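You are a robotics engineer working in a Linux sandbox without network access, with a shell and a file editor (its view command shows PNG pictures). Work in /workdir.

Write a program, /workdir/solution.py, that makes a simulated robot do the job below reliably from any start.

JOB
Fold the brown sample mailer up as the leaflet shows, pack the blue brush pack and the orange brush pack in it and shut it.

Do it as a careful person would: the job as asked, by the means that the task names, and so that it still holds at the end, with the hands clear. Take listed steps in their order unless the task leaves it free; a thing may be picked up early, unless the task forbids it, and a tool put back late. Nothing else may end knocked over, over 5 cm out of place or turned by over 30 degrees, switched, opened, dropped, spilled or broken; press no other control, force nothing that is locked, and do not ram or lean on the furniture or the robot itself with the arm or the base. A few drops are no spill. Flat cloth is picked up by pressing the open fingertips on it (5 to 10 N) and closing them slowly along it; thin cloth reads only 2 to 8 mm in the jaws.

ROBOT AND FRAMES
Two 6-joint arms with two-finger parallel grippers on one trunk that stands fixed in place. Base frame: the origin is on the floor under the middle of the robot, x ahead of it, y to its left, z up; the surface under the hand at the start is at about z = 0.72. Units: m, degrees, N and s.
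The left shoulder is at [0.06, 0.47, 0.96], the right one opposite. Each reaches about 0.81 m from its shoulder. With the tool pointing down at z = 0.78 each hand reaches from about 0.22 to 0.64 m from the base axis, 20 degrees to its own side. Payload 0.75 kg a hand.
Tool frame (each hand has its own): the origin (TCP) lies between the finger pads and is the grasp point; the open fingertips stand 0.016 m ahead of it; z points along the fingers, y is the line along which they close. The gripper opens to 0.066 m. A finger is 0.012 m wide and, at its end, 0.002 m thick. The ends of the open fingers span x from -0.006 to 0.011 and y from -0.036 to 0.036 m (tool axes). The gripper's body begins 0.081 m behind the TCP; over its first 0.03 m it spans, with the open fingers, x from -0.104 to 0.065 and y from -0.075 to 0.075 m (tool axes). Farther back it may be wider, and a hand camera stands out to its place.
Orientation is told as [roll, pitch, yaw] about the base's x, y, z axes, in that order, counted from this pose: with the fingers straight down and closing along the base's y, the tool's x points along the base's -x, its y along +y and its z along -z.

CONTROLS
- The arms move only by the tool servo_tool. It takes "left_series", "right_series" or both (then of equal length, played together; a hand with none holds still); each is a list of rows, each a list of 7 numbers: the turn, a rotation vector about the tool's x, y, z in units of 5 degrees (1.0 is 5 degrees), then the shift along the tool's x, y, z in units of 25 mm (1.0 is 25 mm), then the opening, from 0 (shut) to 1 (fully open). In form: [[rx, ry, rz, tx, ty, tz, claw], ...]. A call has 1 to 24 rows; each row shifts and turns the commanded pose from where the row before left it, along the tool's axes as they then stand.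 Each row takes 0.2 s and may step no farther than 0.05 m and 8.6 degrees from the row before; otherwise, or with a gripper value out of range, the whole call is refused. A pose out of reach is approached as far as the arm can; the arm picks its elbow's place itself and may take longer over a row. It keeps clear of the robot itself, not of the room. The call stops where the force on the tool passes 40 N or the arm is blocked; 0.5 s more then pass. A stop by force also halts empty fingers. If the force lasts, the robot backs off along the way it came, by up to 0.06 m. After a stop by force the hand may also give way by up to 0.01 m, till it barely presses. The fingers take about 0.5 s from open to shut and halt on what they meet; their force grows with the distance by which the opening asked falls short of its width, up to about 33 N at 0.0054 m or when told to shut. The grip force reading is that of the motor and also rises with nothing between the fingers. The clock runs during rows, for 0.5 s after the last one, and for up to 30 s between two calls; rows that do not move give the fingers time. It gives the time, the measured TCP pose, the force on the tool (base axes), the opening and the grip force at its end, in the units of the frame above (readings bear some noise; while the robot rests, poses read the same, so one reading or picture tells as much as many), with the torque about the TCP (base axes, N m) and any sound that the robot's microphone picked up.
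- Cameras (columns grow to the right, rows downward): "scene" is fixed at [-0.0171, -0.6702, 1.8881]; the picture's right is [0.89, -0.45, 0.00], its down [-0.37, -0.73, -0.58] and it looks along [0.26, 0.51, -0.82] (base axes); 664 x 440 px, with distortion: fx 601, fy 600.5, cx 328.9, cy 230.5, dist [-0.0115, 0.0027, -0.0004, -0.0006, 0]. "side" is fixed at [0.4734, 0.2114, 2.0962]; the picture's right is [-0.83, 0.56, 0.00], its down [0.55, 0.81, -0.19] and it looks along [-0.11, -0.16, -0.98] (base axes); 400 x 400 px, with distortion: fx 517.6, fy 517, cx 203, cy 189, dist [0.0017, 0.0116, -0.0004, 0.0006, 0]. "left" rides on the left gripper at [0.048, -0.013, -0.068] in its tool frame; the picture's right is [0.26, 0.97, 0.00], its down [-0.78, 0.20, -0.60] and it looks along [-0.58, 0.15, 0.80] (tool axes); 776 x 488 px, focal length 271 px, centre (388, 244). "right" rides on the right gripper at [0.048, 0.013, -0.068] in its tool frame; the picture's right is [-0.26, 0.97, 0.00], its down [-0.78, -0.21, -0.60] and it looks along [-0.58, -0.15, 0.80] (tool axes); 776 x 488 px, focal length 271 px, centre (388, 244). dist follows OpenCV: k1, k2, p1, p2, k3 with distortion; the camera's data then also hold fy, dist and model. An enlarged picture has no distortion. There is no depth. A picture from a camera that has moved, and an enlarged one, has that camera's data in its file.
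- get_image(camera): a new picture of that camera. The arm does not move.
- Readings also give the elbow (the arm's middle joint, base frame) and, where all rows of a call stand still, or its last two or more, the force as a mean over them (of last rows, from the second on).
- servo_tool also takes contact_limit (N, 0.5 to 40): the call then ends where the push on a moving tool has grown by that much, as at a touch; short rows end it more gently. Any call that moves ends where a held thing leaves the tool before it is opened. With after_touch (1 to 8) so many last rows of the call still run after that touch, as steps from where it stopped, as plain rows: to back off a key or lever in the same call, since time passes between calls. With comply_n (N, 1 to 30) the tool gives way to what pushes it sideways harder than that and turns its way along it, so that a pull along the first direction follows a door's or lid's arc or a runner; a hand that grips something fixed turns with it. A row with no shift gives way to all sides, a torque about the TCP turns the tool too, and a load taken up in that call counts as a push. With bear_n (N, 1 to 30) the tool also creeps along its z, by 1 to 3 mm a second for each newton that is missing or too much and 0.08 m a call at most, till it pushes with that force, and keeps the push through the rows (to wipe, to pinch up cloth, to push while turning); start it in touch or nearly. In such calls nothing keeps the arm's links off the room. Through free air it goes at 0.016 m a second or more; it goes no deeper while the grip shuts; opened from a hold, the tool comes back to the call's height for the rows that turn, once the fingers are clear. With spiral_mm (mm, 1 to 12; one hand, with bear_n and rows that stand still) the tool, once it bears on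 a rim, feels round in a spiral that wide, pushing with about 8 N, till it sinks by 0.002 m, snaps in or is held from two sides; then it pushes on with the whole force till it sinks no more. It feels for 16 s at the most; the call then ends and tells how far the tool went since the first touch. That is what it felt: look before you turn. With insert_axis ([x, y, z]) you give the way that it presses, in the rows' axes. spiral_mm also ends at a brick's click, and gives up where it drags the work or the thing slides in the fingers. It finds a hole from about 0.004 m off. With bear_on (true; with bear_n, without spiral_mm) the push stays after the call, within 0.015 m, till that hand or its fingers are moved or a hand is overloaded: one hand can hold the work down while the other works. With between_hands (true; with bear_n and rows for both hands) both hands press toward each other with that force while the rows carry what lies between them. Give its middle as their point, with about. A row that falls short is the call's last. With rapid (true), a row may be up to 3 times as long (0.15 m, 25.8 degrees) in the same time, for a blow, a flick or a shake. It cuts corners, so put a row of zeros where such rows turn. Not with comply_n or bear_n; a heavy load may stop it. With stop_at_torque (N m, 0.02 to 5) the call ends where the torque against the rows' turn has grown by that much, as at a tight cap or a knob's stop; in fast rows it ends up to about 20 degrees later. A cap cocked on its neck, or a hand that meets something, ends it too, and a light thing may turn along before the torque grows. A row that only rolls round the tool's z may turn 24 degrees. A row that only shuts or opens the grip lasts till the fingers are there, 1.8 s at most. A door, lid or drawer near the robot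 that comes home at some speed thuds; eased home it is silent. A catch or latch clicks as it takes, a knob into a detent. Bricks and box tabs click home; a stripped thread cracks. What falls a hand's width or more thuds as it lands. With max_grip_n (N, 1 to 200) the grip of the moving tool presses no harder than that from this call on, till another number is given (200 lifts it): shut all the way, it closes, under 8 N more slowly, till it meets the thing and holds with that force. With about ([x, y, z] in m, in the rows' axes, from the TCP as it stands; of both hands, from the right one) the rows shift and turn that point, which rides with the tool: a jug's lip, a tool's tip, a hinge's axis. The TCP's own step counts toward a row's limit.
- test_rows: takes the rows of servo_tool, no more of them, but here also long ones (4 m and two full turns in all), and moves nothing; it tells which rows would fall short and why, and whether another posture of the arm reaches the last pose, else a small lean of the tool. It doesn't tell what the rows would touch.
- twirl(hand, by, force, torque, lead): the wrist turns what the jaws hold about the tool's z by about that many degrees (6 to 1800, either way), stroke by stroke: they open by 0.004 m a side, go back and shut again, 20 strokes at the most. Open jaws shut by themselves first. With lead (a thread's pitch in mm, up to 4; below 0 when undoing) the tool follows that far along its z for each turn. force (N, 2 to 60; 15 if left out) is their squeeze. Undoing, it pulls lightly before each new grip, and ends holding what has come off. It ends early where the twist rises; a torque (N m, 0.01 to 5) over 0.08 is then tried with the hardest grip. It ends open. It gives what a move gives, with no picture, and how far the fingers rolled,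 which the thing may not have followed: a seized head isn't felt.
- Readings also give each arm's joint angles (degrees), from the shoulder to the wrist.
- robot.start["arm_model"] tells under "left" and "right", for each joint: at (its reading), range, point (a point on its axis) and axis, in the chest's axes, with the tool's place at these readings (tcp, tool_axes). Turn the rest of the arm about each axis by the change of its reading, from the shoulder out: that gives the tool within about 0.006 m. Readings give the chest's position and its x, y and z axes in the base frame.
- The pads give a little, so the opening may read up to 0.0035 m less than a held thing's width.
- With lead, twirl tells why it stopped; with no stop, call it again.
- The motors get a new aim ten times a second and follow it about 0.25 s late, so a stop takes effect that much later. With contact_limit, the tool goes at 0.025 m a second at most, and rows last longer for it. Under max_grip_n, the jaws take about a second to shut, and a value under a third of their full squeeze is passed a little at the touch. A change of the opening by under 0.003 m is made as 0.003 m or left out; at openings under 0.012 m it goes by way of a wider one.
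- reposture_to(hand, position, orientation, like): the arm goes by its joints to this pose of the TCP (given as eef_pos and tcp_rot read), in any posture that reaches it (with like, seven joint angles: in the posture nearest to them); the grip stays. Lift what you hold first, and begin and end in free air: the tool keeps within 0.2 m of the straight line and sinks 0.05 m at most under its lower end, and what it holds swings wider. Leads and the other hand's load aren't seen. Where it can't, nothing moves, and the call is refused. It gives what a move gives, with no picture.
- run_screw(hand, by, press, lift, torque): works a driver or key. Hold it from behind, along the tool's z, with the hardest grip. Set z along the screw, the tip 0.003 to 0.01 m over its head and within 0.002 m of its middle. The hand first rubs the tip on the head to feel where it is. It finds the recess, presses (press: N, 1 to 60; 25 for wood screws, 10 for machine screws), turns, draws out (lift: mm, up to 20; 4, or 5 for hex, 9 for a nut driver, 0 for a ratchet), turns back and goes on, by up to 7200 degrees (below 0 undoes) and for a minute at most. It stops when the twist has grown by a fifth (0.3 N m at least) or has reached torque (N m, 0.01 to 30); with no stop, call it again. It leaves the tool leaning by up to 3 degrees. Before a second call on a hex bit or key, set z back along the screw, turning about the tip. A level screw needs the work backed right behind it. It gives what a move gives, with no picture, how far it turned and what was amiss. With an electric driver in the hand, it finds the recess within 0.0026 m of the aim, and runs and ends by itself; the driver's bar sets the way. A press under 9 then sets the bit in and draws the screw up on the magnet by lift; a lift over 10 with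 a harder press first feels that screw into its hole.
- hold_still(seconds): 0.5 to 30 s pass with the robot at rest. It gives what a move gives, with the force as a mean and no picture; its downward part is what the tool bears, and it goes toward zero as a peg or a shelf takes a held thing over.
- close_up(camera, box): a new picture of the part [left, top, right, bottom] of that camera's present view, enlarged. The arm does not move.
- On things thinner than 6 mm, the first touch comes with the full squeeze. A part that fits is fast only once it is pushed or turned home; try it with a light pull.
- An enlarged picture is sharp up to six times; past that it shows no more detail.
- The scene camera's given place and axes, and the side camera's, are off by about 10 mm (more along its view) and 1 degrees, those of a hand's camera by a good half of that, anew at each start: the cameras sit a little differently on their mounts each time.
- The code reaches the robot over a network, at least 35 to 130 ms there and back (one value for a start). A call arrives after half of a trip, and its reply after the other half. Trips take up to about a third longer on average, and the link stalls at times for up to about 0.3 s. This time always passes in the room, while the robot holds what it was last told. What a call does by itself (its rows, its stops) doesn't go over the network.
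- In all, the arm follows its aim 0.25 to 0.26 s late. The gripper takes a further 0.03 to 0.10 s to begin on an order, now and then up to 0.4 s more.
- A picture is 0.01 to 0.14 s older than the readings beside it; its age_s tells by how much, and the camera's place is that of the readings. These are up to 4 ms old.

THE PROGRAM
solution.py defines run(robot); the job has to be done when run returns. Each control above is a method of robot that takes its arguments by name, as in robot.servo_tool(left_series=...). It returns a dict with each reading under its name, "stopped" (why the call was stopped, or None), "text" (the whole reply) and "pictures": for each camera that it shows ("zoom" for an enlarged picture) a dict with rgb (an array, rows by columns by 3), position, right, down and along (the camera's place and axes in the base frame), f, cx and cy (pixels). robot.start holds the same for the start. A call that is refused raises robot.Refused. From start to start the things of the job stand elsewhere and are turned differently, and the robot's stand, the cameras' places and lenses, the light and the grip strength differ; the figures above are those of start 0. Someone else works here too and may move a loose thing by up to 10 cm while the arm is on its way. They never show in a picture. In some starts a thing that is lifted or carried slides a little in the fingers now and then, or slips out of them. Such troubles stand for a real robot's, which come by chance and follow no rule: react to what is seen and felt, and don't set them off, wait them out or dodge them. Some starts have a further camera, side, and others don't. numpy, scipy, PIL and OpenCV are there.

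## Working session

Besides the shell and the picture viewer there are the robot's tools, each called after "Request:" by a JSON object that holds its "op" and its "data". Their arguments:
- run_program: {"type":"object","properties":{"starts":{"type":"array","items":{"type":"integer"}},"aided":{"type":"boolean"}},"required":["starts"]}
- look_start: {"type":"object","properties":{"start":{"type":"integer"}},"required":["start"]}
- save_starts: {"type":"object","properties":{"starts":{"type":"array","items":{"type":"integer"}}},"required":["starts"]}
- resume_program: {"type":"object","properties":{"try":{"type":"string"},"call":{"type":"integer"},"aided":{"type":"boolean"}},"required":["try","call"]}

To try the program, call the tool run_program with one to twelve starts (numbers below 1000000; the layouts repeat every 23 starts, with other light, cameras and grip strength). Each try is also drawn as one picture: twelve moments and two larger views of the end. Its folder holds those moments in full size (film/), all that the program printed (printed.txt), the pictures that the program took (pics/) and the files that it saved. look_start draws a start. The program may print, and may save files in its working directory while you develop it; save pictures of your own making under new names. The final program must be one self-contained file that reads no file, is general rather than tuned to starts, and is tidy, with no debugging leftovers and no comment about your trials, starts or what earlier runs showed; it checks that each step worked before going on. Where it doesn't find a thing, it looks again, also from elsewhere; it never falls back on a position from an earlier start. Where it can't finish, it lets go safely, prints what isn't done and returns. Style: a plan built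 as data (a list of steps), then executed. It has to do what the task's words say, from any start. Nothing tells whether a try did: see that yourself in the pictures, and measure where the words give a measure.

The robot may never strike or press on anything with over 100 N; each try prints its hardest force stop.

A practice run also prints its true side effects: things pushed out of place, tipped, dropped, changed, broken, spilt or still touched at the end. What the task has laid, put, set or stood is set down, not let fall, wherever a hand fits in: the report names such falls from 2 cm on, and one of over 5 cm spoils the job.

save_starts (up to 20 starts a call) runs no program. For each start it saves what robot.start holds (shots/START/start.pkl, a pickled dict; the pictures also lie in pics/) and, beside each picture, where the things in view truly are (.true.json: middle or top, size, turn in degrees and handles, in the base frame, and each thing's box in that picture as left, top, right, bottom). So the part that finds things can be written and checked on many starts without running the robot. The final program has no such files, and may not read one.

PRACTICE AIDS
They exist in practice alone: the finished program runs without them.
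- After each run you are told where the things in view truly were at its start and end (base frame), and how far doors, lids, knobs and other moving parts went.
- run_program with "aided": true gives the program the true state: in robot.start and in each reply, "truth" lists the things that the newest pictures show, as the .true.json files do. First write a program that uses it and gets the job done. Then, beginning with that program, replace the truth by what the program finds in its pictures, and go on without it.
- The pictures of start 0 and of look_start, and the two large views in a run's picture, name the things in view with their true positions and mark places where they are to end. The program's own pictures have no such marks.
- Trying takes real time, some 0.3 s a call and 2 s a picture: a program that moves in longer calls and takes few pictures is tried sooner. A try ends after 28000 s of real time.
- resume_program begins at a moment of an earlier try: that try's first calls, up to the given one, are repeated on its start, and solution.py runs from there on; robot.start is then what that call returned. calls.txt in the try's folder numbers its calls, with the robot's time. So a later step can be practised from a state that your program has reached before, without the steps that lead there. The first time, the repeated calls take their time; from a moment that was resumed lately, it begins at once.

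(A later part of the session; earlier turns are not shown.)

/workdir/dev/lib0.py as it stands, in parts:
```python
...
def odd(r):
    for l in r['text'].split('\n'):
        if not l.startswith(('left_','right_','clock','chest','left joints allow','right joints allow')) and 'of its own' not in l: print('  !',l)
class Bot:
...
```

```bash
cd /workdir/runs; cat /tmp/all.txt; for s in 23 25 27 29 31 34 40 45; do echo "--- $s"; grep -E "Short|not yet|Error|^end|no view|refused|stopped|vs truth" 056_start$s/log.txt | cut -c1-170; done
```

```text
0:    pack at [29. -2. 12.] 87 0
0:    pack at [-12.  -4.  12.] 87 0
0: later l[-51  44 127]  w66  |m [0 0] 0 t0 
1: 17 pack the orange AssertionError: gave up 
1:    pack at [22.  4. 48.] 102 36
1:    Short no way for the right hand [('pack', 256), ('steer', 53)]
1:    Short no way for the right hand [('pack', 256), ('steer', 53)]
1:    Short no way for the right hand [('pack', 256), ('steer', 53)]
3:    pack at [27. -0. 12.] 87 0
3:    pack at [-11.  -3.  12.] 87 0
3: later l[-50  43 124]  w66  |m [0 0] 0 t0 
3:    not yet: shut the lid
3: later l[-49  46 123]  w66  |m [0 0] 0 t0 
4:    pack at [29. -0. 12.] 88 0
4:    pack at [-12.  -3.  12.] 87 0
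4: later l[-52  44 127]  w66  |m [0 0] 0 t0 
5:    pack at [28. -1. 12.] 89 0
5:    pack at [-13.  -3.  12.] 86 0
5: later l[-48  44 126]  w66  |m [0 0] 0 t0 
6:    pack at [31. -2. 12.] 88 0
6:    pack at [-12.  -3.  12.] 87 0
6: later l[-51  44 127]  w66  |m [0 0] 0 t0 
7:    pack at [31. -2. 12.] 88 0
7:    pack at [-12.  -4.  12.] 87 0
7: later l[-52  44 127]  w66  |m [0 0] 0 t0 
8:    pack at [31. -2. 12.] 89 0
8:    pack at [-12.  -4.  12.] 87 0
8: later l[-51  43 125]  w66  |m [0 0] 0 t0 
9:    pack at [29.  0. 12.] 88 0
9:    pack at [-12.  -3.  12.] 87 0
9: later l[-52  44 127]  w66  |m [0 0] 0 t0 
10:    pack at [30. -1. 12.] 88 0
10:    pack at [-12.  -3.  12.] 87 0
10: later l[-51  44 127]  w66  |m [0 0] 0 t0 
11:    pack at [28. -0. 12.] 89 0
11:    pack at [-11.  -3.  12.] 88 0
11: later l[-51  45 127]  w66  |m [0 0] 0 t0 
13:    pack at [30. -2. 12.] 88 0
13:    pack at [-12.  -4.  12.] 87 0
13: later l[-52  44 127]  w66  |m [0 0] 0 t0 
14:    pack at [28.  0. 12.] 88 0
14:    pack at [-13.  -4.  12.] 86 0
14: later l[-52  44 127]  w66  |m [0 0] 0 t0 
15: 17 pack the orange AssertionError: gave up 
15:    pack at [22.  4. 48.] 102 36
15:    Short no way for the right hand [('pack', 256), ('steer', 53)]
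15:    Short no way for the right hand [('pack', 256), ('steer', 53)]
15:    Short no way for the right hand [('pack', 256), ('steer', 53)]
16:    pack at [31. -2. 12.] 88 0
16:    pack at [-12.  -4.  12.] 87 0
16: later l[-52  44 127]  w66  |m [0 0] 0 t0 
17: 17 pack the orange AssertionError: gave up 
17:    pack at [29. -0. 12.] 89 0
17:    Short no way for the right hand [('pack', 256), ('steer', 53)]
17:    Short no way for the right hand [('pack', 256), ('steer', 53)]
17:    Short no way for the right hand [('pack', 256), ('steer', 53)]
18:    pack at [29. -0. 12.] 89 0
18:    pack at [-12.  -4.  12.] 87 0
18: later l[-52  44 127]  w66  |m [0 0] 0 t0 
19:    pack at [28.  0. 12.] 88 0
19:    pack at [-12.  -3.  12.] 87 0
19: later l[-52  44 127]  w66  |m [0 0] 0 t0 
20:    pack at [28. -1. 12.] 89 0
20:    pack at [-17.  -2.  12.] 88 0
20: later l[-51  44 127]  w66  |m [0 0] 0 t0 
21:    pack at [29. -0. 12.] 88 0
21:    pack at [-12.  -4.  12.] 87 0
21: later l[-52  44 127]  w66  |m [0 0] 0 t0 
finished
--- 23
   vs truth [10.9  8.3] 0.9 [-0.   0.1 -0.1 -4.2 -0.6  5.5 -0.2  0.7 -0.1  6.7  2.2 -0.4] [0. 0. 0. 0. 0. 0. 0. 0. 0. 0. 0. 0.]
   vs truth [3.2 2.4] -0.3 [ 1.2  0.1 -0.1 -4.2 -0.6  5.5 -0.3  0.7 -0.1  6.7  2.1 -0.3] [-0.2  0.   0.   0.5 -0.9 -0.7 -0.  -0.6 -0.  -7.2  7.   5.7]
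  ! stopped in row 3 (left hand): the held thing left the tool; the commanded pose is now the measured one
  ! stopped in row 4 (left hand): the held thing left the tool; the commanded pose is now the measured one
  ! stopped in row 3 (left hand): the held thing left the tool; the commanded pose is now the measured one
  ! stopped in row 3 (left hand): the held thing left the tool; the commanded pose is now the measured one
  ! stopped in row 13 (right hand): the held thing left the tool; the commanded pose is now the measured one
  ! stopped in row 5 (right hand): the held thing left the tool; the commanded pose is now the measured one
   not yet: pack the blue brush pack
   not yet: fold the right wing
   not yet: fold the left wing
   not yet: fold the left wing
   not yet: fold the left wing
AssertionError gave up []
end 1009.4 503 real 2404
--- 25
   vs truth [-0.6 -3.9] -0.3 [ 0.  -0.1 -0.1  1.8  0.1  1.7 -0.6  0.8 -0.   4.7 -0.1 -0.1] [ 0.  0. -0.  0.  0.  0.  0.  0.  0.  0.  0.  0.]
   vs truth [ 1.4 -0.7] 0.2 [-0.6 -0.1 -0.1  1.8  0.1  1.7 -0.6  0.8 -0.   4.6 -0.2  0.1] [ 1.   0.3 -0.  -3.5 -0.4 -2.8 -0.2 -0.6 -0.   5.4 -1.8 -3.3]
  ! stopped in row 4 (left hand): the held thing left the tool; the commanded pose is now the measured one
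  ! stopped in row 3 (left hand): the held thing left the tool; the commanded pose is now the measured one
  ! stopped in row 3 (left hand): the held thing left the tool; the commanded pose is now the measured one
  ! stopped in row 20 (right hand): the force on the tool passed its limit at 41 N (the readings are from after the stop); the commanded pose is now the measured one
   Short stopped in row 20 (right hand): the force on the tool passed its limit at 41 N (the readings are from after the stop); the commanded pose is now the measured one
stopped l[-55  77  43] F[-1  2  0] w2 r[  54 -109   26] F[2 2 3] w0 front=90 lid=-0 wingL=-1 bearR=16 topR=1 |m [-1 22] 2 t0 
  ! stopped in row 14 (right hand): the held thing left the tool; the commanded pose is now the measured one
   not yet: fold the right wing
end 1005.5 512 real 2457
--- 27
   vs truth [7.7 2.5] -0.2 [-0.  -0.   0.  -1.3 -1.6 -2.  -0.2 -0.   0.  -2.8  7.8  6.9] [ 0.  0.  0.  0.  0.  0.  0.  0.  0.  0. -0.  0.]
   vs truth [ 3.5 -2.8] -1.0 [ 0.8 -0.   0.  -1.3 -1.6 -2.  -0.3 -0.   0.  -2.8  7.8  6.8] [-0.1  0.3 -0.5 -1.3  1.4  1.4 -0.1 -0.3  0.   4.3 -2.2 -4. ]
  ! stopped in row 3 (left hand): the held thing left the tool; the commanded pose is now the measured one
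  ! stopped in row 3 (left hand): the held thing left the tool; the commanded pose is now the measured one
  ! stopped in row 3 (left hand): the held thing left the tool; the commanded pose is now the measured one
   refused it found no way there; nothing moved
end 979.6 468 real 2212
--- 29
   vs truth [8.2 4. ] 0.5 [-0.   0.2 -0.5 -1.6 -0.7  2.   0.2  0.1 -0.  -2.7 -6.4 -5.7] [ 0.  0.  0.  0.  0.  0.  0. -0.  0.  0.  0.  0.]
   vs truth [4.4 0.4] -0.3 [ 0.7  0.2 -0.5 -1.6 -0.8  2.   0.2  0.2 -0.  -2.7 -6.3 -5.7] [-0.5 -0.2 -0.   1.3 -0.3  3.5  0.2 -0.9  0.1  6.8  6.   6.9]
  ! stopped in row 4 (left hand): the held thing left the tool; the commanded pose is now the measured one
  ! stopped in row 3 (left hand): the held thing left the tool; the commanded pose is now the measured one
  ! stopped in row 3 (left hand): the held thing left the tool; the commanded pose is now the measured one
  ! stopped in row 3 (left hand): the held thing left the tool; the commanded pose is now the measured one
   not yet: roll the left wall in
   not yet: roll the left wall in
  ! stopped in row 13 (left hand): the force on the tool passed its limit at 40 N (the readings are from after the stop); the commanded pose is now the measured one
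   Short stopped in row 13 (left hand): the force on the tool passed its limit at 40 N (the readings are from after the stop); the commanded pose is now the measured one 
stopped l[18 67 54] F[ 2 -2  4] w45 r[-52 -59  46] F[-1 -2 -2] w2 back=92 lid=-1 fearL=94 bearL=145 wingL=-2 outerL=90 topL=-0 innerL=112 outerR=1 |m [ 5 -6] -1 t0 
AssertionError gave up []
end 782.4 372 real 1940
--- 31
   vs truth [ -7.8 -11.6] -1.5 [-0.  -0.2  0.1  4.2  0.7 -1.2 -0.2  0.1  0.  10.6  0.  -8.9] [ 0.  0.  0.  0.  0.  0.  0.  0.  0.  0. -0.  0.]
   vs truth [-0.6  3.3] 0.4 [-2.1 -0.2  0.1  4.2  0.7 -1.3 -0.2  0.1  0.  10.7 -0.3 -8.9] [ 0.5  0.2 -0.4  0.2 -1.5 -1.7  0.6  0.  -0.   4.8 -1.2 -2.7]
  ! stopped in row 4 (left hand): the force on the tool passed its limit at 40 N (the readings are from after the stop); the commanded pose is now the measured one
   Short stopped in row 4 (left hand): the force on the tool passed its limit at 40 N (the readings are from after the stop); the commanded pose is now the measured one [
stopped l[-78 -43   4] F[-1  0  6] w49 r[ -96 -544  452] F[1 2 1] w66 front=31 |m [0 0] -0 t0 
  ! stopped in row 2 (left hand): the force on the tool passed its limit at 40 N (the readings are from after the stop); the commanded pose is now the measured one
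   Short stopped in row 2 (left hand): the force on the tool passed its limit at 40 N (the readings are from after the stop); the commanded pose is now the measured one [
stopped l[-76 -42   4] F[0 1 0] w51 r[-126 -559  401] F[-2  0 -1] w66 front=30 |m [2 0] -0 t0 
  ! stopped in row 3 (left hand): the held thing left the tool; the commanded pose is now the measured one
  ! stopped in row 3 (left hand): the held thing left the tool; the commanded pose is now the measured one
  ! stopped in row 15 (right hand): the held thing left the tool; the commanded pose is now the measured one
   not yet: fold the right wing
   not yet: fold the left wing
   not yet: fold the left wing
   not yet: shut the lid
   Short no way for the left hand [('shut', 916), ('steer', 367)]
stopped l[-86 119 182] F[ 0 -1 -2] w66 r[-54 -60 368] F[2 0 0] w30  |m [0 0] -0 t91 
   Short no way for the left hand [('shut', 916), ('steer', 367)]
stopped l[-86 119 184] F[-2  0 -2] w66 r[ -78 -116  337] F[0 0 1] w54  |m [0 0] -0 t91 
AssertionError gave up []
end 1096.4 564 real 2427
--- 34
   refused it found no way there; nothing moved
   vs truth [3.5 2.4] -0.1 [ -0.   -0.   -0.   -1.3  -0.4  -3.    0.1   0.1   0.1   5.3  -7.  -10.9] [0. 0. 0. 0. 0. 0. 0. 0. 0. 0. 0. 0.]
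   vs truth [2.5 1.6] -0.3 [  0.2  -0.   -0.   -1.3  -0.4  -3.    0.1   0.1   0.1   5.3  -7.  -11. ] [-0.7 -0.2  0.5  1.6 -1.2 -3.  -0.5 -0.7 -0.1  8.3  1.1 -7. ]
  ! stopped in row 3 (left hand): the held thing left the tool; the commanded pose is now the measured one
  ! stopped in row 3 (left hand): the held thing left the tool; the commanded pose is now the measured one
  ! stopped in row 3 (left hand): the held thing left the tool; the commanded pose is now the measured one
  ! stopped in row 3 (left hand): the held thing left the tool; the commanded pose is now the measured one
  ! stopped in row 4 (left hand): the held thing left the tool; the commanded pose is now the measured one
  ! stopped in row 1 (left hand): the held thing left the tool; the commanded pose is now the measured one
  ! stopped in row 14 (right hand): the held thing left the tool; the commanded pose is now the measured one
   not yet: fold the right wing
   not yet: fold the left wing
   not yet: fold the left wing
   not yet: fold the left wing
AssertionError gave up []
end 962.5 492 real 2386
--- 40
   Short the left camera does not find the flat mailer [('survey', 673), ('gather', 578)]
stopped l[-63   2 220] F[4 0 0] w66 r[ -48 -590  329] F[2 2 1] w66  |m [-110  -77] 36 t0 
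   Short the left camera does not find the flat mailer [('survey', 673), ('gather', 578)]
stopped l[-63   2 220] F[ 4 -1  0] w66 r[ -45 -589  330] F[0 1 0] w66  |m [-110  -77] 36 t0 
   Short the left camera does not find the flat mailer [('survey', 673), ('gather', 578)]
stopped l[-63   2 221] F[ 4 -1  0] w66 r[ -45 -590  330] F[0 0 1] w66  |m [-110  -77] 36 t0 
AssertionError gave up []
end 124.7 117 real 219
--- 45
   refused it found no way there; nothing moved
   refused it found no way there; nothing moved
   refused it found no way there; nothing moved
   vs truth [-2.3  4.1] 0.8 [-0.  -0.4  0.7 -1.7  0.1  1.5 -0.  -0.2 -0.  -0.3  4.7 -0.8] [ 0.  0. -0.  0.  0.  0.  0.  0.  0.  0.  0.  0.]
   vs truth [-2.9  2.9] 0.7 [ 0.2 -0.4  0.7 -1.7  0.1  1.6 -0.  -0.2 -0.  -0.2  4.7 -0.7] [  1.    0.5  -0.5  -2.7  -0.2   3.7   0.5  -0.2   0.1   7.1  -0.2 -11.4]
  ! stopped in row 4 (left hand): the held thing left the tool; the commanded pose is now the measured one
  ! stopped in row 4 (left hand): the held thing left the tool; the commanded pose is now the measured one
  ! stopped in row 3 (left hand): the held thing left the tool; the commanded pose is now the measured one
  ! stopped in row 4 (left hand): the held thing left the tool; the commanded pose is now the measured one
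  ! stopped in row 3 (left hand): the held thing left the tool; the commanded pose is now the measured one
  ! stopped in row 24 (right hand): the force on the tool passed its limit at 40 N (the readings are from after the stop); the commanded pose is now the measured one
   Short stopped in row 24 (right hand): the force on the tool passed its limit at 40 N (the readings are from after the stop); the commanded pose is now the measured one
stopped l[-52  79  42] F[-1  4  0] w2 r[  46 -101   26] F[2 1 4] w0 front=90 back=100 bearR=27 wingR=1 outerR=-2 topR=2 |m [-1 25] -1 t1 
   Short right joint limit [  70.   63.   45.   -6.   37. -172.] [('raise_wall', 816), ('move', 238), ('between', 181), ('joints', 176)]
stopped l[-28 146  81] F[ 0 -1  0] w66 r[-53 -52  53] F[ 1 -1  2] w3  |m [0 0] -1 t0 
  ! stopped in row 13 (right hand): the held thing left the tool; the commanded pose is now the measured one
   not yet: fold the right wing
   not yet: fold the left wing
   not yet: fold the left wing
   not yet: fold the left wing
AssertionError gave up []
end 1044.4 537 real 2632
```

View /workdir/runs/056_start27/film.png

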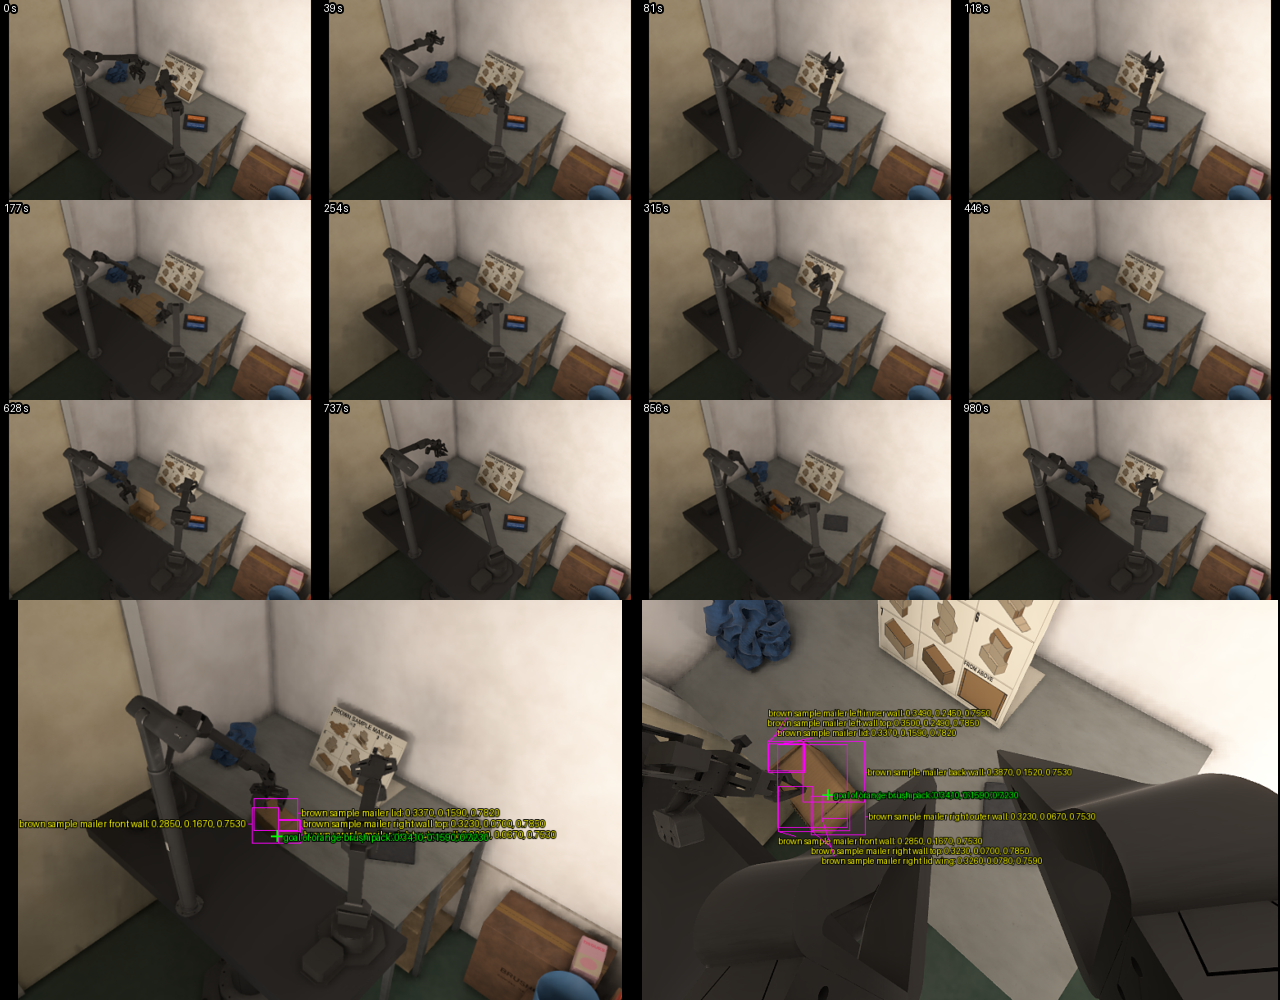

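```bash
cd /workdir/runs; for s in 27 23 31; do echo "--- $s"; sed -n '/^== 16/,$p' 056_start$s/log.txt | grep -v "travel\|steer" | cut -c1-150; done
```

```text
--- 27
== 16 pack the blue brush pack 724.8 336 real 1650
pack gripped r[ 162 -405   12] F[-2 -2  4] w37  |m [0 0] 1 t0 
pack down r[ 24 -38  45] F[-2 -5  1] w37  |m [10  4] -4 t0 
pack in r[  7 -38 136] F[ 1  3 -2] w45  |m [10  4] -4 t0 
   pack at [32.  2. 12.] 81 0
== 17 pack the orange brush pack 767.3 359 real 1722
pack gripped r[ 252 -346   12] F[-1 -1  2] w37  |m [0 0] 1 t0 
pack down r[-12 -40  43] F[ 0 -1  1] w37  |m [0 0] 1 t0 
pack in r[-29 -39 133] F[ 0  0 -2] w45  |m [-2  0] 1 t0 
   pack at [-15.   4.  22.] 87 36
== 18 fold the tuck flap 802.5 378 real 1781
front gripped l[-52  52  51] F[-2  2  2] w2  |m [0 0] 0 t0 
flap gripped r[ 55 -60 190] F[-2 -4  2] w2 lid=-2 tuck=1 |m [-1  1] 2 t0 
flap folded r[ 21 -60 153] F[-1 -2  1] w2 lid=5 tuck=110 |m [0 2] 2 t0 
flap done r[  17 -119  205] F[ 1  3 -2] w30 lid=1 tuck=63 |m [-1  2] 2 t0 
== 19 fold the right wing 863.6 410 real 1936
wing in r[ 50 -59 120] F[-2 -3  2] w66 wingR=130 |m [1 0] 1 t1 
wing over r[ 46 -44 120] F[-2 -4  2] w19 lid=-0 wingR=157 |m [1 1] 2 t0 
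wing done r[  43 -150  161] F[ 2  2 -3] w66 lid=-1 wingR=90 |m [0 0] 1 t0 
== 20 fold the left wing 888.8 421 real 2010
front gripped r[-51  22  54] F[ 0 -2  3] w2  |m [3 3] 1 t0 
wing in l[ 51  59 121] F[-3  2  2] w66 back=90 tuck=66 wingL=132 |m [ 0 -1] 1 t1 
wing over l[ 47  45 122] F[3 2 0] w20 back=89 wingL=157 |m [ 0 -1] 1 t0 
wing done l[ 45 149 163] F[ 2  1 -2] w66 wingL=90 |m [-1 -2] 1 t0 
== 21 shut the lid 938.3 449 real 2134
vee l[ 43  45 156] F[ 5 -1 -2] w55 back=90 lid=2 tuck=67 wingR=89 |m [ 2 -4] 2 t0 
shut6 l[  3  44 135] F[ 4 -1  1] w44 back=91 lid=21 tuck=110 |m [-3 -4] 3 t0 
shut8 l[-12  44 110] F[ 1 -2  6] w36 lid=42 tuck=130 |m [-9 -2] -5 t0 
shut10 l[-23  43  87] F[1 0 0] w36 lid=61 |m [-8 -3] -5 t0 
shut12 l[-44  45  78] F[-1  0  4] w66 lid=76 tuck=101 |m [-10  -2] -3 t0 
shut14 l[-49  45  69] F[-3  0  7] w66 lid=91 tuck=88 |m [-10  -2] -3 t0 
pressed l[-49  45  69] F[1 0 8] w66  |m [-10  -2] -3 t0 
shut l[-51  45 128] F[ 2  0 -2] w66  |m [-10  -2] -3 t0 
later l[-12 -10 102] F[-2  2  1] w66  |m [0 0] 1 t0 
end 979.6 468 real 2212
--- 23
== 16 pack the blue brush pack 704.2 342 real 1701
pack gripped r[ -23 -465    9] F[-3 -1  3] w37  |m [0 0] 0 t0 
  ! stopped in row 5 (right hand): the held thing left the tool; the commanded pose is now the measured one
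pack down r[ 23 -38  46] F[-2 -6  2] w0  |m [0 0] 0 t0 
pack in r[  7 -36 139] F[4 7 0] w45  |m [0 0] 0 t0 
   pack at [  11. -171.    9.] 76 0
   not yet: pack the blue brush pack
pack gripped r[   9 -208    9] F[-2 -2  2] w37  |m [0 0] 0 t0 
pack down r[ 22 -35  46] F[-2 -3  2] w37  |m [3 1] -2 t0 
pack in r[  5 -36 136] F[ 0  0 -1] w45  |m [3 1] -2 t0 
   pack at [27. -2. 12.] 85 0
== 17 pack the orange brush pack 777.5 384 real 1818
pack gripped r[  61 -508   10] F[-2  0  3] w37  |m [0 0] 0 t0 
pack down r[-14 -39  45] F[ 0 -4  3] w37  |m [0 0] 0 t0 
pack in r[-31 -39 133] F[-1  0 -2] w45 lid=-1 |m [-4 -1] -1 t0 
   pack at [-22.  -5.  12.] 86 0
== 18 fold the tuck flap 811.5 402 real 1877
front gripped l[-53  53  52] F[-2  2  2] w2  |m [0 0] 0 t0 
flap gripped r[ 54 -60 193] F[-1 -3  2] w2  |m [-1  0] 0 t0 
flap folded r[ 19 -59 154] F[-2 -2  2] w2 lid=5 tuck=108 |m [1 2] 1 t0 
flap done r[  16 -120  206] F[ 1  2 -3] w30 lid=1 tuck=62 |m [0 1] 0 t0 
== 19 fold the right wing 872.5 434 real 2030
wing in r[ 49 -58 122] F[-3 -4  2] w66 lid=0 wingR=131 |m [0 1] 1 t1 
wing over r[ 46 -42 121] F[-2 -4  2] w18 wingR=160 |m [0 1] 1 t0 
wing done r[  42 -149  160] F[ 2  2 -4] w66 lid=-1 wingR=84 |m [0 0] 0 t0 
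   not yet: fold the right wing
wing in r[ 52 -58 122] F[-2 -4  1] w66 wingR=131 |m [-1  0] 0 t0 
wing over r[ 47 -42 123] F[-2 -3  3] w16 wingR=163 |m [0 1] 0 t0 
wing done r[  46 -148  161] F[ 2  2 -3] w66 wingR=97 |m [-1  0] 0 t0 
== 20 fold the left wing 924.2 458 real 2183
front gripped r[-51  21  57] F[-1 -6  3] w3 lid=-0 tuck=136 |m [4 9] 3 t0 
wing in l[ 62  70 123] F[-1 16  6] w65 front=87 lid=3 wingL=97 |m [  7 -10] -6 t0 
wing over l[ 60  55 124] F[ 6 14 -1] w19 front=86 lid=-2 |m [  9 -19] -12 t0 
wing done l[ 47 149 165] F[ 2 -1 -2] w66 front=88 tuck=138 wingL=56 |m [-1 -9] -5 t0 
   not yet: fold the left wing
wing in l[ 63  73 121] F[ 0 18  2] w65 front=87 lid=0 wingL=98 |m [ 7 -8] -5 t0 
wing over l[ 60  56 124] F[ 6 13 -3] w16 lid=-5 tuck=139 topL=79 innerL=100 |m [  8 -17] -13 t0 
wing done l[ 46 149 165] F[ 3 -1 -2] w66 front=88 back=88 lid=-3 wingL=57 |m [-2 -1] 0 t0 
   not yet: fold the left wing
wing in l[ 65  73 123] F[ 0 18  2] w65 front=87 lid=-2 tuck=138 wingL=98 |m [ 8 -7] -5 t0 
wing over l[ 61  55 126] F[ 5 12 -2] w15 front=86 lid=-7 |m [  9 -17] -14 t0 
wing done l[ 51 147 166] F[ 4  0 -2] w65 front=88 lid=-3 tuck=139 wingL=57 |m [ 1 -1] 0 t0 
   not yet: fold the left wing
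AssertionError gave up []
fail l[ 57 155 155] F[-1  1 -2] w65 r[-54  17  56] F[ 0 -2  4] w2  |m [0 0] 0 t0 
end 1009.4 503 real 2404
--- 31
== 16 pack the blue brush pack 753.6 382 real 1685
  ! stops so far: 2, the hardest at 40 N
  ! stops so far: 2, the hardest at 40 N
  ! stops so far: 2, the hardest at 40 N
  ! stops so far: 2, the hardest at 40 N
  ! stops so far: 2, the hardest at 40 N
  ! stops so far: 2, the hardest at 40 N
  ! stops so far: 2, the hardest at 40 N
  ! stops so far: 2, the hardest at 40 N
  ! stops so far: 2, the hardest at 40 N
  ! stops so far: 2, the hardest at 40 N
  ! stops so far: 2, the hardest at 40 N
pack gripped r[ 181 -258   13] F[-1 -1  3] w37 lid=0 |m [0 0] -0 t0 
  ! stops so far: 2, the hardest at 40 N
  ! stops so far: 2, the hardest at 40 N
  ! stops so far: 2, the hardest at 40 N
pack down r[ 23 -38  45] F[-3 -5  2] w37  |m [3 2] -2 t0 
  ! stops so far: 2, the hardest at 40 N
  ! stops so far: 2, the hardest at 40 N
pack in r[  7 -38 134] F[ 0  0 -1] w45  |m [3 2] -2 t0 
   pack at [29. -2. 12.] 83 0
== 17 pack the orange brush pack 791.0 403 real 1747
  ! stops so far: 2, the hardest at 40 N
  ! stops so far: 2, the hardest at 40 N
  ! stops so far: 2, the hardest at 40 N
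  ! stops so far: 2, the hardest at 40 N
  ! stops so far: 2, the hardest at 40 N
  ! stops so far: 2, the hardest at 40 N
  ! stops so far: 2, the hardest at 40 N
  ! stops so far: 2, the hardest at 40 N
pack gripped r[ 105 -250   10] F[-3 -2  2] w37  |m [0 0] -0 t0 
  ! stops so far: 2, the hardest at 40 N
  ! stops so far: 2, the hardest at 40 N
  ! stops so far: 2, the hardest at 40 N
pack down r[-12 -38  44] F[1 1 3] w37  |m [0 0] -1 t0 
  ! stops so far: 2, the hardest at 40 N
  ! stops so far: 2, the hardest at 40 N
pack in r[-29 -38 135] F[ 1  0 -2] w44 front=89 lid=-1 |m [-5 -1] -0 t0 
   pack at [-17.  -1.  12.] 86 0
== 18 fold the tuck flap 820.5 421 real 1798
  ! stops so far: 2, the hardest at 40 N
  ! stops so far: 2, the hardest at 40 N
  ! stops so far: 2, the hardest at 40 N
  ! stops so far: 2, the hardest at 40 N
  ! stops so far: 2, the hardest at 40 N
  ! stops so far: 2, the hardest at 40 N
  ! stops so far: 2, the hardest at 40 N
  ! stops so far: 2, the hardest at 40 N
  ! stops so far: 2, the hardest at 40 N
  ! stops so far: 2, the hardest at 40 N
  ! stops so far: 2, the hardest at 40 N
front gripped l[-51  52  52] F[-2  2  2] w2  |m [-1  1] -0 t0 
  ! stops so far: 2, the hardest at 40 N
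  ! stops so far: 2, the hardest at 40 N
  ! stops so far: 2, the hardest at 40 N
  ! stops so far: 2, the hardest at 40 N
  ! stops so far: 2, the hardest at 40 N
  ! stops so far: 2, the hardest at 40 N
  ! stops so far: 2, the hardest at 40 N
  ! stops so far: 2, the hardest at 40 N
  ! stops so far: 2, the hardest at 40 N
  ! stops so far: 2, the hardest at 40 N
flap gripped r[ 56 -60 191] F[-3 -3  1] w2  |m [0 1] -0 t0 
  ! stops so far: 2, the hardest at 40 N
  ! stops so far: 2, the hardest at 40 N
flap folded r[ 21 -59 153] F[-1 -2  3] w2 lid=6 tuck=107 |m [1 3] 1 t0 
  ! stops so far: 2, the hardest at 40 N
  ! stops so far: 2, the hardest at 40 N
  ! stops so far: 2, the hardest at 40 N
flap done r[  19 -121  205] F[ 2  2 -4] w30 lid=1 tuck=61 |m [0 2] 1 t0 
  ! stops so far: 2, the hardest at 40 N
  ! stops so far: 2, the hardest at 40 N
  ! stops so far: 2, the hardest at 40 N
== 19 fold the right wing 882.1 453 real 1949
  ! stops so far: 2, the hardest at 40 N
  ! stops so far: 2, the hardest at 40 N
  ! stops so far: 2, the hardest at 40 N
wing in r[ 49 -59 120] F[-2 -4  2] w66 wingR=130 |m [1 1] -0 t1 
  ! stops so far: 2, the hardest at 40 N
wing over r[ 47 -46 121] F[-3 -5  2] w20 wingR=156 |m [1 1] 1 t0 
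  ! stops so far: 2, the hardest at 40 N
  ! stops so far: 2, the hardest at 40 N
  ! stops so far: 2, the hardest at 40 N
wing done r[  42 -149  161] F[ 2  1 -2] w66 lid=-1 wingR=79 |m [0 1] -0 t0 
  ! stops so far: 2, the hardest at 40 N
   not yet: fold the right wing
  ! stops so far: 2, the hardest at 40 N
  ! stops so far: 2, the hardest at 40 N
  ! stops so far: 2, the hardest at 40 N
wing in r[ 52 -59 122] F[-3 -2  2] w66 wingR=127 |m [0 0] -0 t0 
  ! stops so far: 2, the hardest at 40 N
wing over r[ 49 -46 122] F[-2 -6  1] w18 topL=81 innerL=98 wingR=159 |m [1 1] 1 t0 
  ! stops so far: 2, the hardest at 40 N
  ! stops so far: 2, the hardest at 40 N
  ! stops so far: 2, the hardest at 40 N
wing done r[  46 -149  163] F[ 3  1 -2] w66 wingR=94 |m [0 0] 1 t0 
  ! stops so far: 2, the hardest at 40 N
== 20 fold the left wing 923.3 471 real 2077
  ! stops so far: 2, the hardest at 40 N
  ! stops so far: 2, the hardest at 40 N
  ! stops so far: 2, the hardest at 40 N
  ! stops so far: 2, the hardest at 40 N
  ! stops so far: 2, the hardest at 40 N
  ! stops so far: 2, the hardest at 40 N
  ! stops so far: 2, the hardest at 40 N
  ! stops so far: 2, the hardest at 40 N
  ! stops so far: 2, the hardest at 40 N
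  ! stops so far: 2, the hardest at 40 N
  ! stops so far: 2, the hardest at 40 N
  ! stops so far: 2, the hardest at 40 N
front gripped r[-52  22  54] F[-2 -6  3] w3 tuck=138 |m [ 1 10] 4 t0 
  ! stops so far: 2, the hardest at 40 N
  ! stops so far: 2, the hardest at 40 N
  ! stops so far: 2, the hardest at 40 N
  ! stops so far: 2, the hardest at 40 N
  ! stops so far: 2, the hardest at 40 N
  ! stops so far: 2, the hardest at 40 N
  ! stops so far: 2, the hardest at 40 N
  ! stops so far: 2, the hardest at 40 N
wing in l[ 59  66 123] F[ 0 11  3] w66 front=88 lid=0 wingL=98 |m [ 5 -9] -4 t0 
  ! stops so far: 2, the hardest at 40 N
wing over l[ 60  54 124] F[ 4 12 -1] w18 front=87 lid=-3 tuck=137 |m [  8 -18] -11 t0 
  ! stops so far: 2, the hardest at 40 N
  ! stops so far: 2, the hardest at 40 N
  ! stops so far: 2, the hardest at 40 N
wing done l[ 47 150 158] F[ 2  1 -2] w66 front=88 back=88 wingL=56 |m [ -3 -10] -4 t0 
  ! stops so far: 2, the hardest at 40 N
   not yet: fold the left wing
  ! stops so far: 2, the hardest at 40 N
  ! stops so far: 2, the hardest at 40 N
  ! stops so far: 2, the hardest at 40 N
wing in l[ 66  70 122] F[-1 14  4] w66 back=87 lid=-5 tuck=133 wingL=97 |m [ 6 -6] -4 t0 
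  ! stops so far: 2, the hardest at 40 N
wing over l[ 65  56 125] F[ 5 12 -4] w17 back=85 lid=-8 |m [  9 -15] -11 t0 
  ! stops so far: 2, the hardest at 40 N
  ! stops so far: 2, the hardest at 40 N
  ! stops so far: 2, the hardest at 40 N
wing done l[ 52 150 158] F[ 3  0 -2] w66 front=89 back=89 lid=-1 tuck=82 wingL=56 |m [ -2 -35] 1 t0 
  ! stops so far: 2, the hardest at 40 N
   not yet: fold the left wing
  ! stops so far: 2, the hardest at 40 N
  ! stops so far: 2, the hardest at 40 N
  ! stops so far: 2, the hardest at 40 N
  ! stops so far: 2, the hardest at 40 N
wing in l[ 52  59 121] F[-3  2  2] w66 wingL=124 |m [0 0] -1 t0 
  ! stops so far: 2, the hardest at 40 N
wing over l[ 48  45 123] F[ 2  1 -1] w15 lid=0 wingL=162 topL=80 innerL=99 |m [ 0 -1] -2 t1 
  ! stops so far: 2, the hardest at 40 N
  ! stops so far: 2, the hardest at 40 N
  ! stops so far: 2, the hardest at 40 N
wing done l[ 46 148 163] F[ 2  0 -2] w66 lid=-1 wingL=93 |m [ 0 -1] -1 t1 
  ! stops so far: 2, the hardest at 40 N
== 21 shut the lid 1012.4 518 real 2306
  ! stops so far: 2, the hardest at 40 N
  ! stops so far: 2, the hardest at 40 N
  ! stops so far: 2, the hardest at 40 N
  ! stops so far: 2, the hardest at 40 N
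  ! heard: thud, thud
  ! stops so far: 2, the hardest at 40 N
  ! stops so far: 2, the hardest at 40 N
  ! stops so far: 2, the hardest at 40 N
  ! stops so far: 2, the hardest at 40 N
vee l[ 38  45 152] F[1 0 1] w50 tuck=58 wingR=93 |m [ 151 -312] -40 t91 
  ! stops so far: 2, the hardest at 40 N
shut6 l[  2  45 130] F[ 3 -1 -2] w44  |m [ 151 -312] -40 t91 
  ! stops so far: 2, the hardest at 40 N
shut8 l[-14  44 108] F[2 0 2] w38  |m [ 151 -312] -40 t91 
  ! stops so far: 2, the hardest at 40 N
shut10 l[-24  44  84] F[ 2  0 -3] w38  |m [ 151 -312] -40 t91 
  ! stops so far: 2, the hardest at 40 N
shut12 l[-47  46  76] F[-2  2  2] w66  |m [ 151 -312] -40 t91 
  ! stops so far: 2, the hardest at 40 N
shut14 l[-49  46  65] F[-2  1  2] w66  |m [ 151 -312] -40 t91 
  ! stops so far: 2, the hardest at 40 N
  ! stops so far: 2, the hardest at 40 N
pressed l[-53  50  55] F[-1 -1  1] w66  |m [ 151 -312] -40 t91 
  ! stops so far: 2, the hardest at 40 N
  ! stops so far: 2, the hardest at 40 N
shut l[-53  49 114] F[ 2 -1 -3] w66  |m [ 151 -312] -40 t91 
  ! stops so far: 2, the hardest at 40 N
  ! stops so far: 2, the hardest at 40 N
  ! stops so far: 2, the hardest at 40 N
later l[-86 119 182] F[ 0 -1 -2] w66  |m [0 0] -0 t91 
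   not yet: shut the lid
stopped l[-86 119 182] F[ 0 -1 -2] w66 r[-54 -60 368] F[2 0 0] w30  |m [0 0] -0 t91 
  ! stops so far: 2, the hardest at 40 N
  ! stops so far: 2, the hardest at 40 N
  ! stops so far: 2, the hardest at 40 N
  ! stops so far: 2, the hardest at 40 N
  ! stops so far: 2, the hardest at 40 N
  ! stops so far: 2, the hardest at 40 N
  ! stops so far: 2, the hardest at 40 N
  ! stops so far: 2, the hardest at 40 N
  ! stops so far: 2, the hardest at 40 N
  ! stops so far: 2, the hardest at 40 N
stopped l[-86 119 184] F[-2  0 -2] w66 r[ -78 -116  337] F[0 0 1] w54  |m [0 0] -0 t91 
  ! stops so far: 2, the hardest at 40 N
  ! stops so far: 2, the hardest at 40 N
  ! stops so far: 2, the hardest at 40 N
  ! stops so far: 2, the hardest at 40 N
  ! stops so far: 2, the hardest at 40 N
  ! stops so far: 2, the hardest at 40 N
  ! stops so far: 2, the hardest at 40 N
  ! stops so far: 2, the hardest at 40 N
  ! stops so far: 2, the hardest at 40 N
  ! stops so far: 2, the hardest at 40 N
AssertionError gave up []
fail l[-86 119 184] F[-1  0 -2] w66 r[-103 -186  334] F[1 2 1] w66  |m [0 0] -0 t91 
end 1096.4 564 real 2427
```

```bash
cd /workdir/dev; cat > lg.sh <<'E'
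#!/bin/bash
# lg.sh run start from to
awk -v a=$3 -v z=$4 '/^== /{on=($2>=a&&$2<z)} on' /workdir/runs/$1_start$2/log.txt | grep -v "stops so far" | grep -Ev "${V:-travel|steer}" | sed 's/; the commanded pose is now the measured one//;s/the force on the tool passed its limit at//;s/(the readings are from after the stop)//' | cut -c1-${W:-150}
E
chmod +x lg.sh; sed -i "s/'right joints allow')) and/'right joints allow','stops so far')) and/" lib0.py; ./lg.sh 056 29 10 12; V=travel ./lg.sh 056 25 5 7; V=travel ./lg.sh 056 45 5 7
```

```text
== 10 raise the left outer wall 507.8 238 real 1190
before l[-26 218  37] F[-1  0  2] w66  |m [5 0] 0 t18 
in l[-25 185  33] F[0 1 1] w66  |m [5 0] 0 t18 
up l[  6  75 118] F[-1  2 -1] w66 front=87 outerL=88 topL=5 innerL=3 |m [ 5 -5] -1 t0 
raised l[  5 221 172] F[ 0 -1 -3] w66 outerL=46 topL=1 innerL=1 |m [ 4 -5] -1 t0 
== 11 roll the left wall in 534.6 249 real 1271
pushed l[ 41  69 158] F[ 4 -1 -1] w0 back=93 lid=4 |m [-2  0] 0 t1 
before l[  3 240  47] F[-2  0  2] w32 back=79 lid=1 |m [0 0] 0 t0 
    roll l[12 74 60] F[0 3 0] w46 front=86.7 back=79.5 fearL=94.0 bearL=91.1 outerL=90.5 topL=62.8 innerL=25.8 g1 
    roll l[11 81 22] F[0 3 2] w27 front=86.8 back=80.1 fearL=92.2 bearL=91.0 outerL=90.3 topL=62.6 innerL=98.4 g1 
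    roll l[11 89 22] F[ 1 -2 -3] w10 front=87.0 back=80.1 fearL=89.8 bearL=89.9 outerL=90.3 topL=62.0 innerL=117.6 g6 
    wrung 0 l[12 94 24] F[-3  4  6] w16 front=86.9 back=80.1 fearL=90.0 bearL=90.0 outerL=90.4 topL=61.2 innerL=118.5 g20 
    eased l[11 93 24] F[-1 -1  0] w22 front=86.8 back=80.0 fearL=89.7 bearL=89.7 outerL=90.1 topL=58.2 innerL=117.3 g0 
    wrung 0 l[12 96 25] F[-1  7  5] w22 front=87.0 back=80.0 fearL=90.0 bearL=90.0 outerL=90.4 topL=60.9 innerL=118.8 g19 
    eased l[10 95 23] F[-2  3  3] w28 front=87.1 back=80.0 fearL=89.8 bearL=89.8 outerL=90.2 topL=57.7 innerL=118.2 g0 
    wrung 0 l[13 97 25] F[-3  7  6] w24 front=87.2 back=80.0 fearL=90.0 bearL=90.0 outerL=90.4 topL=60.9 innerL=118.7 g21 
    eased l[10 96 22] F[0 1 2] w30 front=87.2 back=80.0 fearL=89.8 bearL=89.8 outerL=90.3 topL=58.1 innerL=118.2 g1 
side done l[ -6  87 119] F[ 0  2 -2] w32 fearL=90 bearL=88 outerL=52 topL=34 innerL=72 |m [-3  1] 1 t1 
   not yet: roll the left wall in
pushed l[ 41  68 161] F[4 0 0] w0 front=89 back=92 lid=5 wingL=-1 |m [0 0] 0 t1 
before l[  3 113  59] F[-2  1  1] w66 front=87 back=80 lid=1 |m [0 0] -1 t0 
    roll l[11 86 55] F[ 0  2 -2] w52 front=87.4 back=79.7 fearL=89.7 bearL=88.4 outerL=71.6 topL=35.5 innerL=74.4 g1 
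    roll l[ 7 81 20] F[-2  2  2] w28 front=87.5 back=79.6 fearL=90.1 bearL=89.3 outerL=89.3 topL=50.9 innerL=109.7 g0 
    roll l[ 8 90 22] F[ 2 -4 -2] w9 front=87.7 back=79.5 fearL=89.9 bearL=89.9 outerL=90.4 topL=59.2 innerL=120.3 g9 
    wrung 0 l[10 94 25] F[-3  5  5] w16 front=87.4 back=79.6 fearL=90.0 bearL=90.0 outerL=90.4 topL=60.8 innerL=118.8 g20 
    eased l[ 9 93 25] F[ 1 -1  1] w22 front=87.4 back=79.6 fearL=89.9 bearL=89.8 outerL=90.3 topL=57.4 innerL=118.8 g0 
    wrung 0 l[11 97 25] F[-3  5  5] w22 front=87.3 back=79.7 fearL=90.0 bearL=90.0 outerL=90.4 topL=60.9 innerL=118.7 g20 
    eased l[11 96 25] F[ 0 -2  0] w28 front=87.3 back=79.7 fearL=89.9 bearL=89.8 outerL=90.3 topL=57.7 innerL=119.0 g0 
    wrung 0 l[12 98 25] F[-2  7  7] w24 front=87.4 back=79.8 fearL=90.0 bearL=90.0 outerL=90.4 topL=60.9 innerL=118.8 g20 
    eased l[10 97 22] F[-3  1  1] w30 front=87.3 back=79.8 fearL=89.9 bearL=89.9 outerL=90.3 topL=57.9 innerL=118.9 g1 
side done l[  0  87 122] F[ 0  0 -2] w32 outerR=3 |m [0 2] 0 t3 
   not yet: roll the left wall in
pushed l[ 42  69 162] F[ 3  0 -1] w0 front=89 back=92 lid=4 |m [0 0] 0 t3 
before l[  1 114  60] F[-2  0  2] w66 front=87 back=80 lid=1 |m [0 0] 0 t2 
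    roll l[11 87 58] F[ 0  1 -1] w52 front=87.3 back=79.7 fearL=89.9 bearL=90.0 outerL=66.9 topL=36.3 innerL=78.1 g0 
  ! stopped in row 13 (left hand):  40 N 
   Short stopped in row 13 (left hand):  40 N  [('roll_wall', 867), ('move', 245), ('send', 229)]
stopped l[18 67 54] F[ 2 -2  4] w45 r[-52 -59  46] F[-1 -2 -2] w2 back=92 lid=-1 fearL=94 bearL=145 wingL=-2 outerL=90 topL=-0 innerL=112 outerR=1 |m 
AssertionError gave up []
fail l[ -2 149 143] F[ 3  0 -1] w66 r[  93 -352  376] F[1 1 0] w26 front=73 back=76 fearL=92 bearL=90 wingL=-1 outerL=51 topL=14 innerL=70 |m [0 0] 0 
end 782.4 372 real 1940
== 5 bring the mailer near 289.9 155 real 613
   steer 13 [59, 43, 63, 63, 63, 63, 90] (13,116,89) (12,75,65) (20,13,69)
front gripped l[-62  57  43] F[2 2 7] w3 front=78 |m [-1 -2] -0 t0 
carried to [  0.365   0.2   -24.002] l[-55  57  44] F[-2  0  1] w2 front=87 back=80 |m [1 0] 1 t0 
== 6 turn the right back ear in 314.6 167 real 664
   steer 60 [36, 14, 20, 18, 18, 18, 18, 12, 8, 3, 0, 4, 11, 12, 23, 51] (48,-110,55) (56,-115,91) (56,-115,91) (56,-115,56) (56,-115,56) (56,-115,56)
start r[  80 -158   47] F[-1 -2  2] w0  |m [0 0] -0 t0 
  ! stopped in row 20 (right hand):  41 N 
   Short stopped in row 20 (right hand):  41 N  [('ear', 803), ('move', 245), ('send', 229)]
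stopped l[-55  77  43] F[-1  2  0] w2 r[  54 -109   26] F[2 2 3] w0 front=90 lid=-0 wingL=-1 bearR=16 topR=1 |m [-1 22] 2 t0 
   steer 6 [56, 53, 87] (21,106,88)
front gripped l[-61  56  45] F[3 1 7] w3 front=78 bearR=4 |m [1 0] -0 t0 
   steer 69 [41, 23, 21, 22, 23, 21, 14, 10, 7, 2, 0, 4, 10, 13, 23, 51] (56,-115,25) (56,-115,56) (56,-115,56) (56,-115,56) (56,-115,56) (56,-115,56)
start r[  79 -160   50] F[ 0 -3  2] w0 front=88 back=79 |m [ 0 -1] -0 t0 
ear in r[ 40 -54  28] F[ 0 -4  2] w0 back=69 bearR=157 |m [ 0 -1] -0 t0 
ear done r[  14 -140  110] F[-1  5 -2] w0 bearR=92 |m [ 0 -1] -0 t0 
== 5 bring the mailer near 283.3 153 real 596
   steer 7 [55, 42, 60, 60, 87] (21,106,88) (20,80,74)
front gripped l[-63  55  44] F[1 0 7] w4 front=75 back=82 |m [ 0 -3] -1 t0 
carried to [  0.365   0.2   -26.002] l[-55  55  45] F[-4 -2  2] w2 front=88 back=80 |m [-2 -2] 0 t0 
== 6 turn the right back ear in 305.6 165 real 643
   steer 61 [39, 11, 11, 10, 11, 13, 8, 7, 9, 10, 5, 12, 6, 11, 12, 53] (48,-78,-131) (48,-78,-131) (40,-126,-118) (40,-126,-144) (40,-126,-144) (40,-
start r[  81 -158   47] F[-1 -3  1] w0  |m [1 0] -1 t0 
  ! stopped in row 24 (right hand):  40 N 
   Short stopped in row 24 (right hand):  40 N  [('ear', 803), ('move', 245), ('send', 229)]
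stopped l[-52  79  42] F[-1  4  0] w2 r[  46 -101   26] F[2 1 4] w0 front=90 back=100 bearR=27 wingR=1 outerR=-2 topR=2 |m [-1 25] -1 t1 
   steer 5 [56, 51, 87] (21,106,88)
front gripped l[-64  55  44] F[2 1 8] w4 front=74 back=79 lid=-0 bearR=15 outerR=0 |m [0 0] 0 t0 
   steer 76 [41, 20, 18, 19, 18, 18, 18, 10, 6, 1, 0, 4, 10, 12, 23, 51] (56,-115,91) (56,-115,91) (56,-115,91) (56,-115,56) (56,-115,56) (56,-115,56)
start r[  80 -159   47] F[ 1 -2  1] w0 front=88 |m [0 0] -1 t0 
ear in r[ 40 -54  30] F[ 0 -5  2] w0 back=69 bearR=156 |m [1 0] -1 t0 
ear done r[  14 -139  113] F[-1  3 -2] w0 bearR=91 |m [1 0] -1 t0 
```

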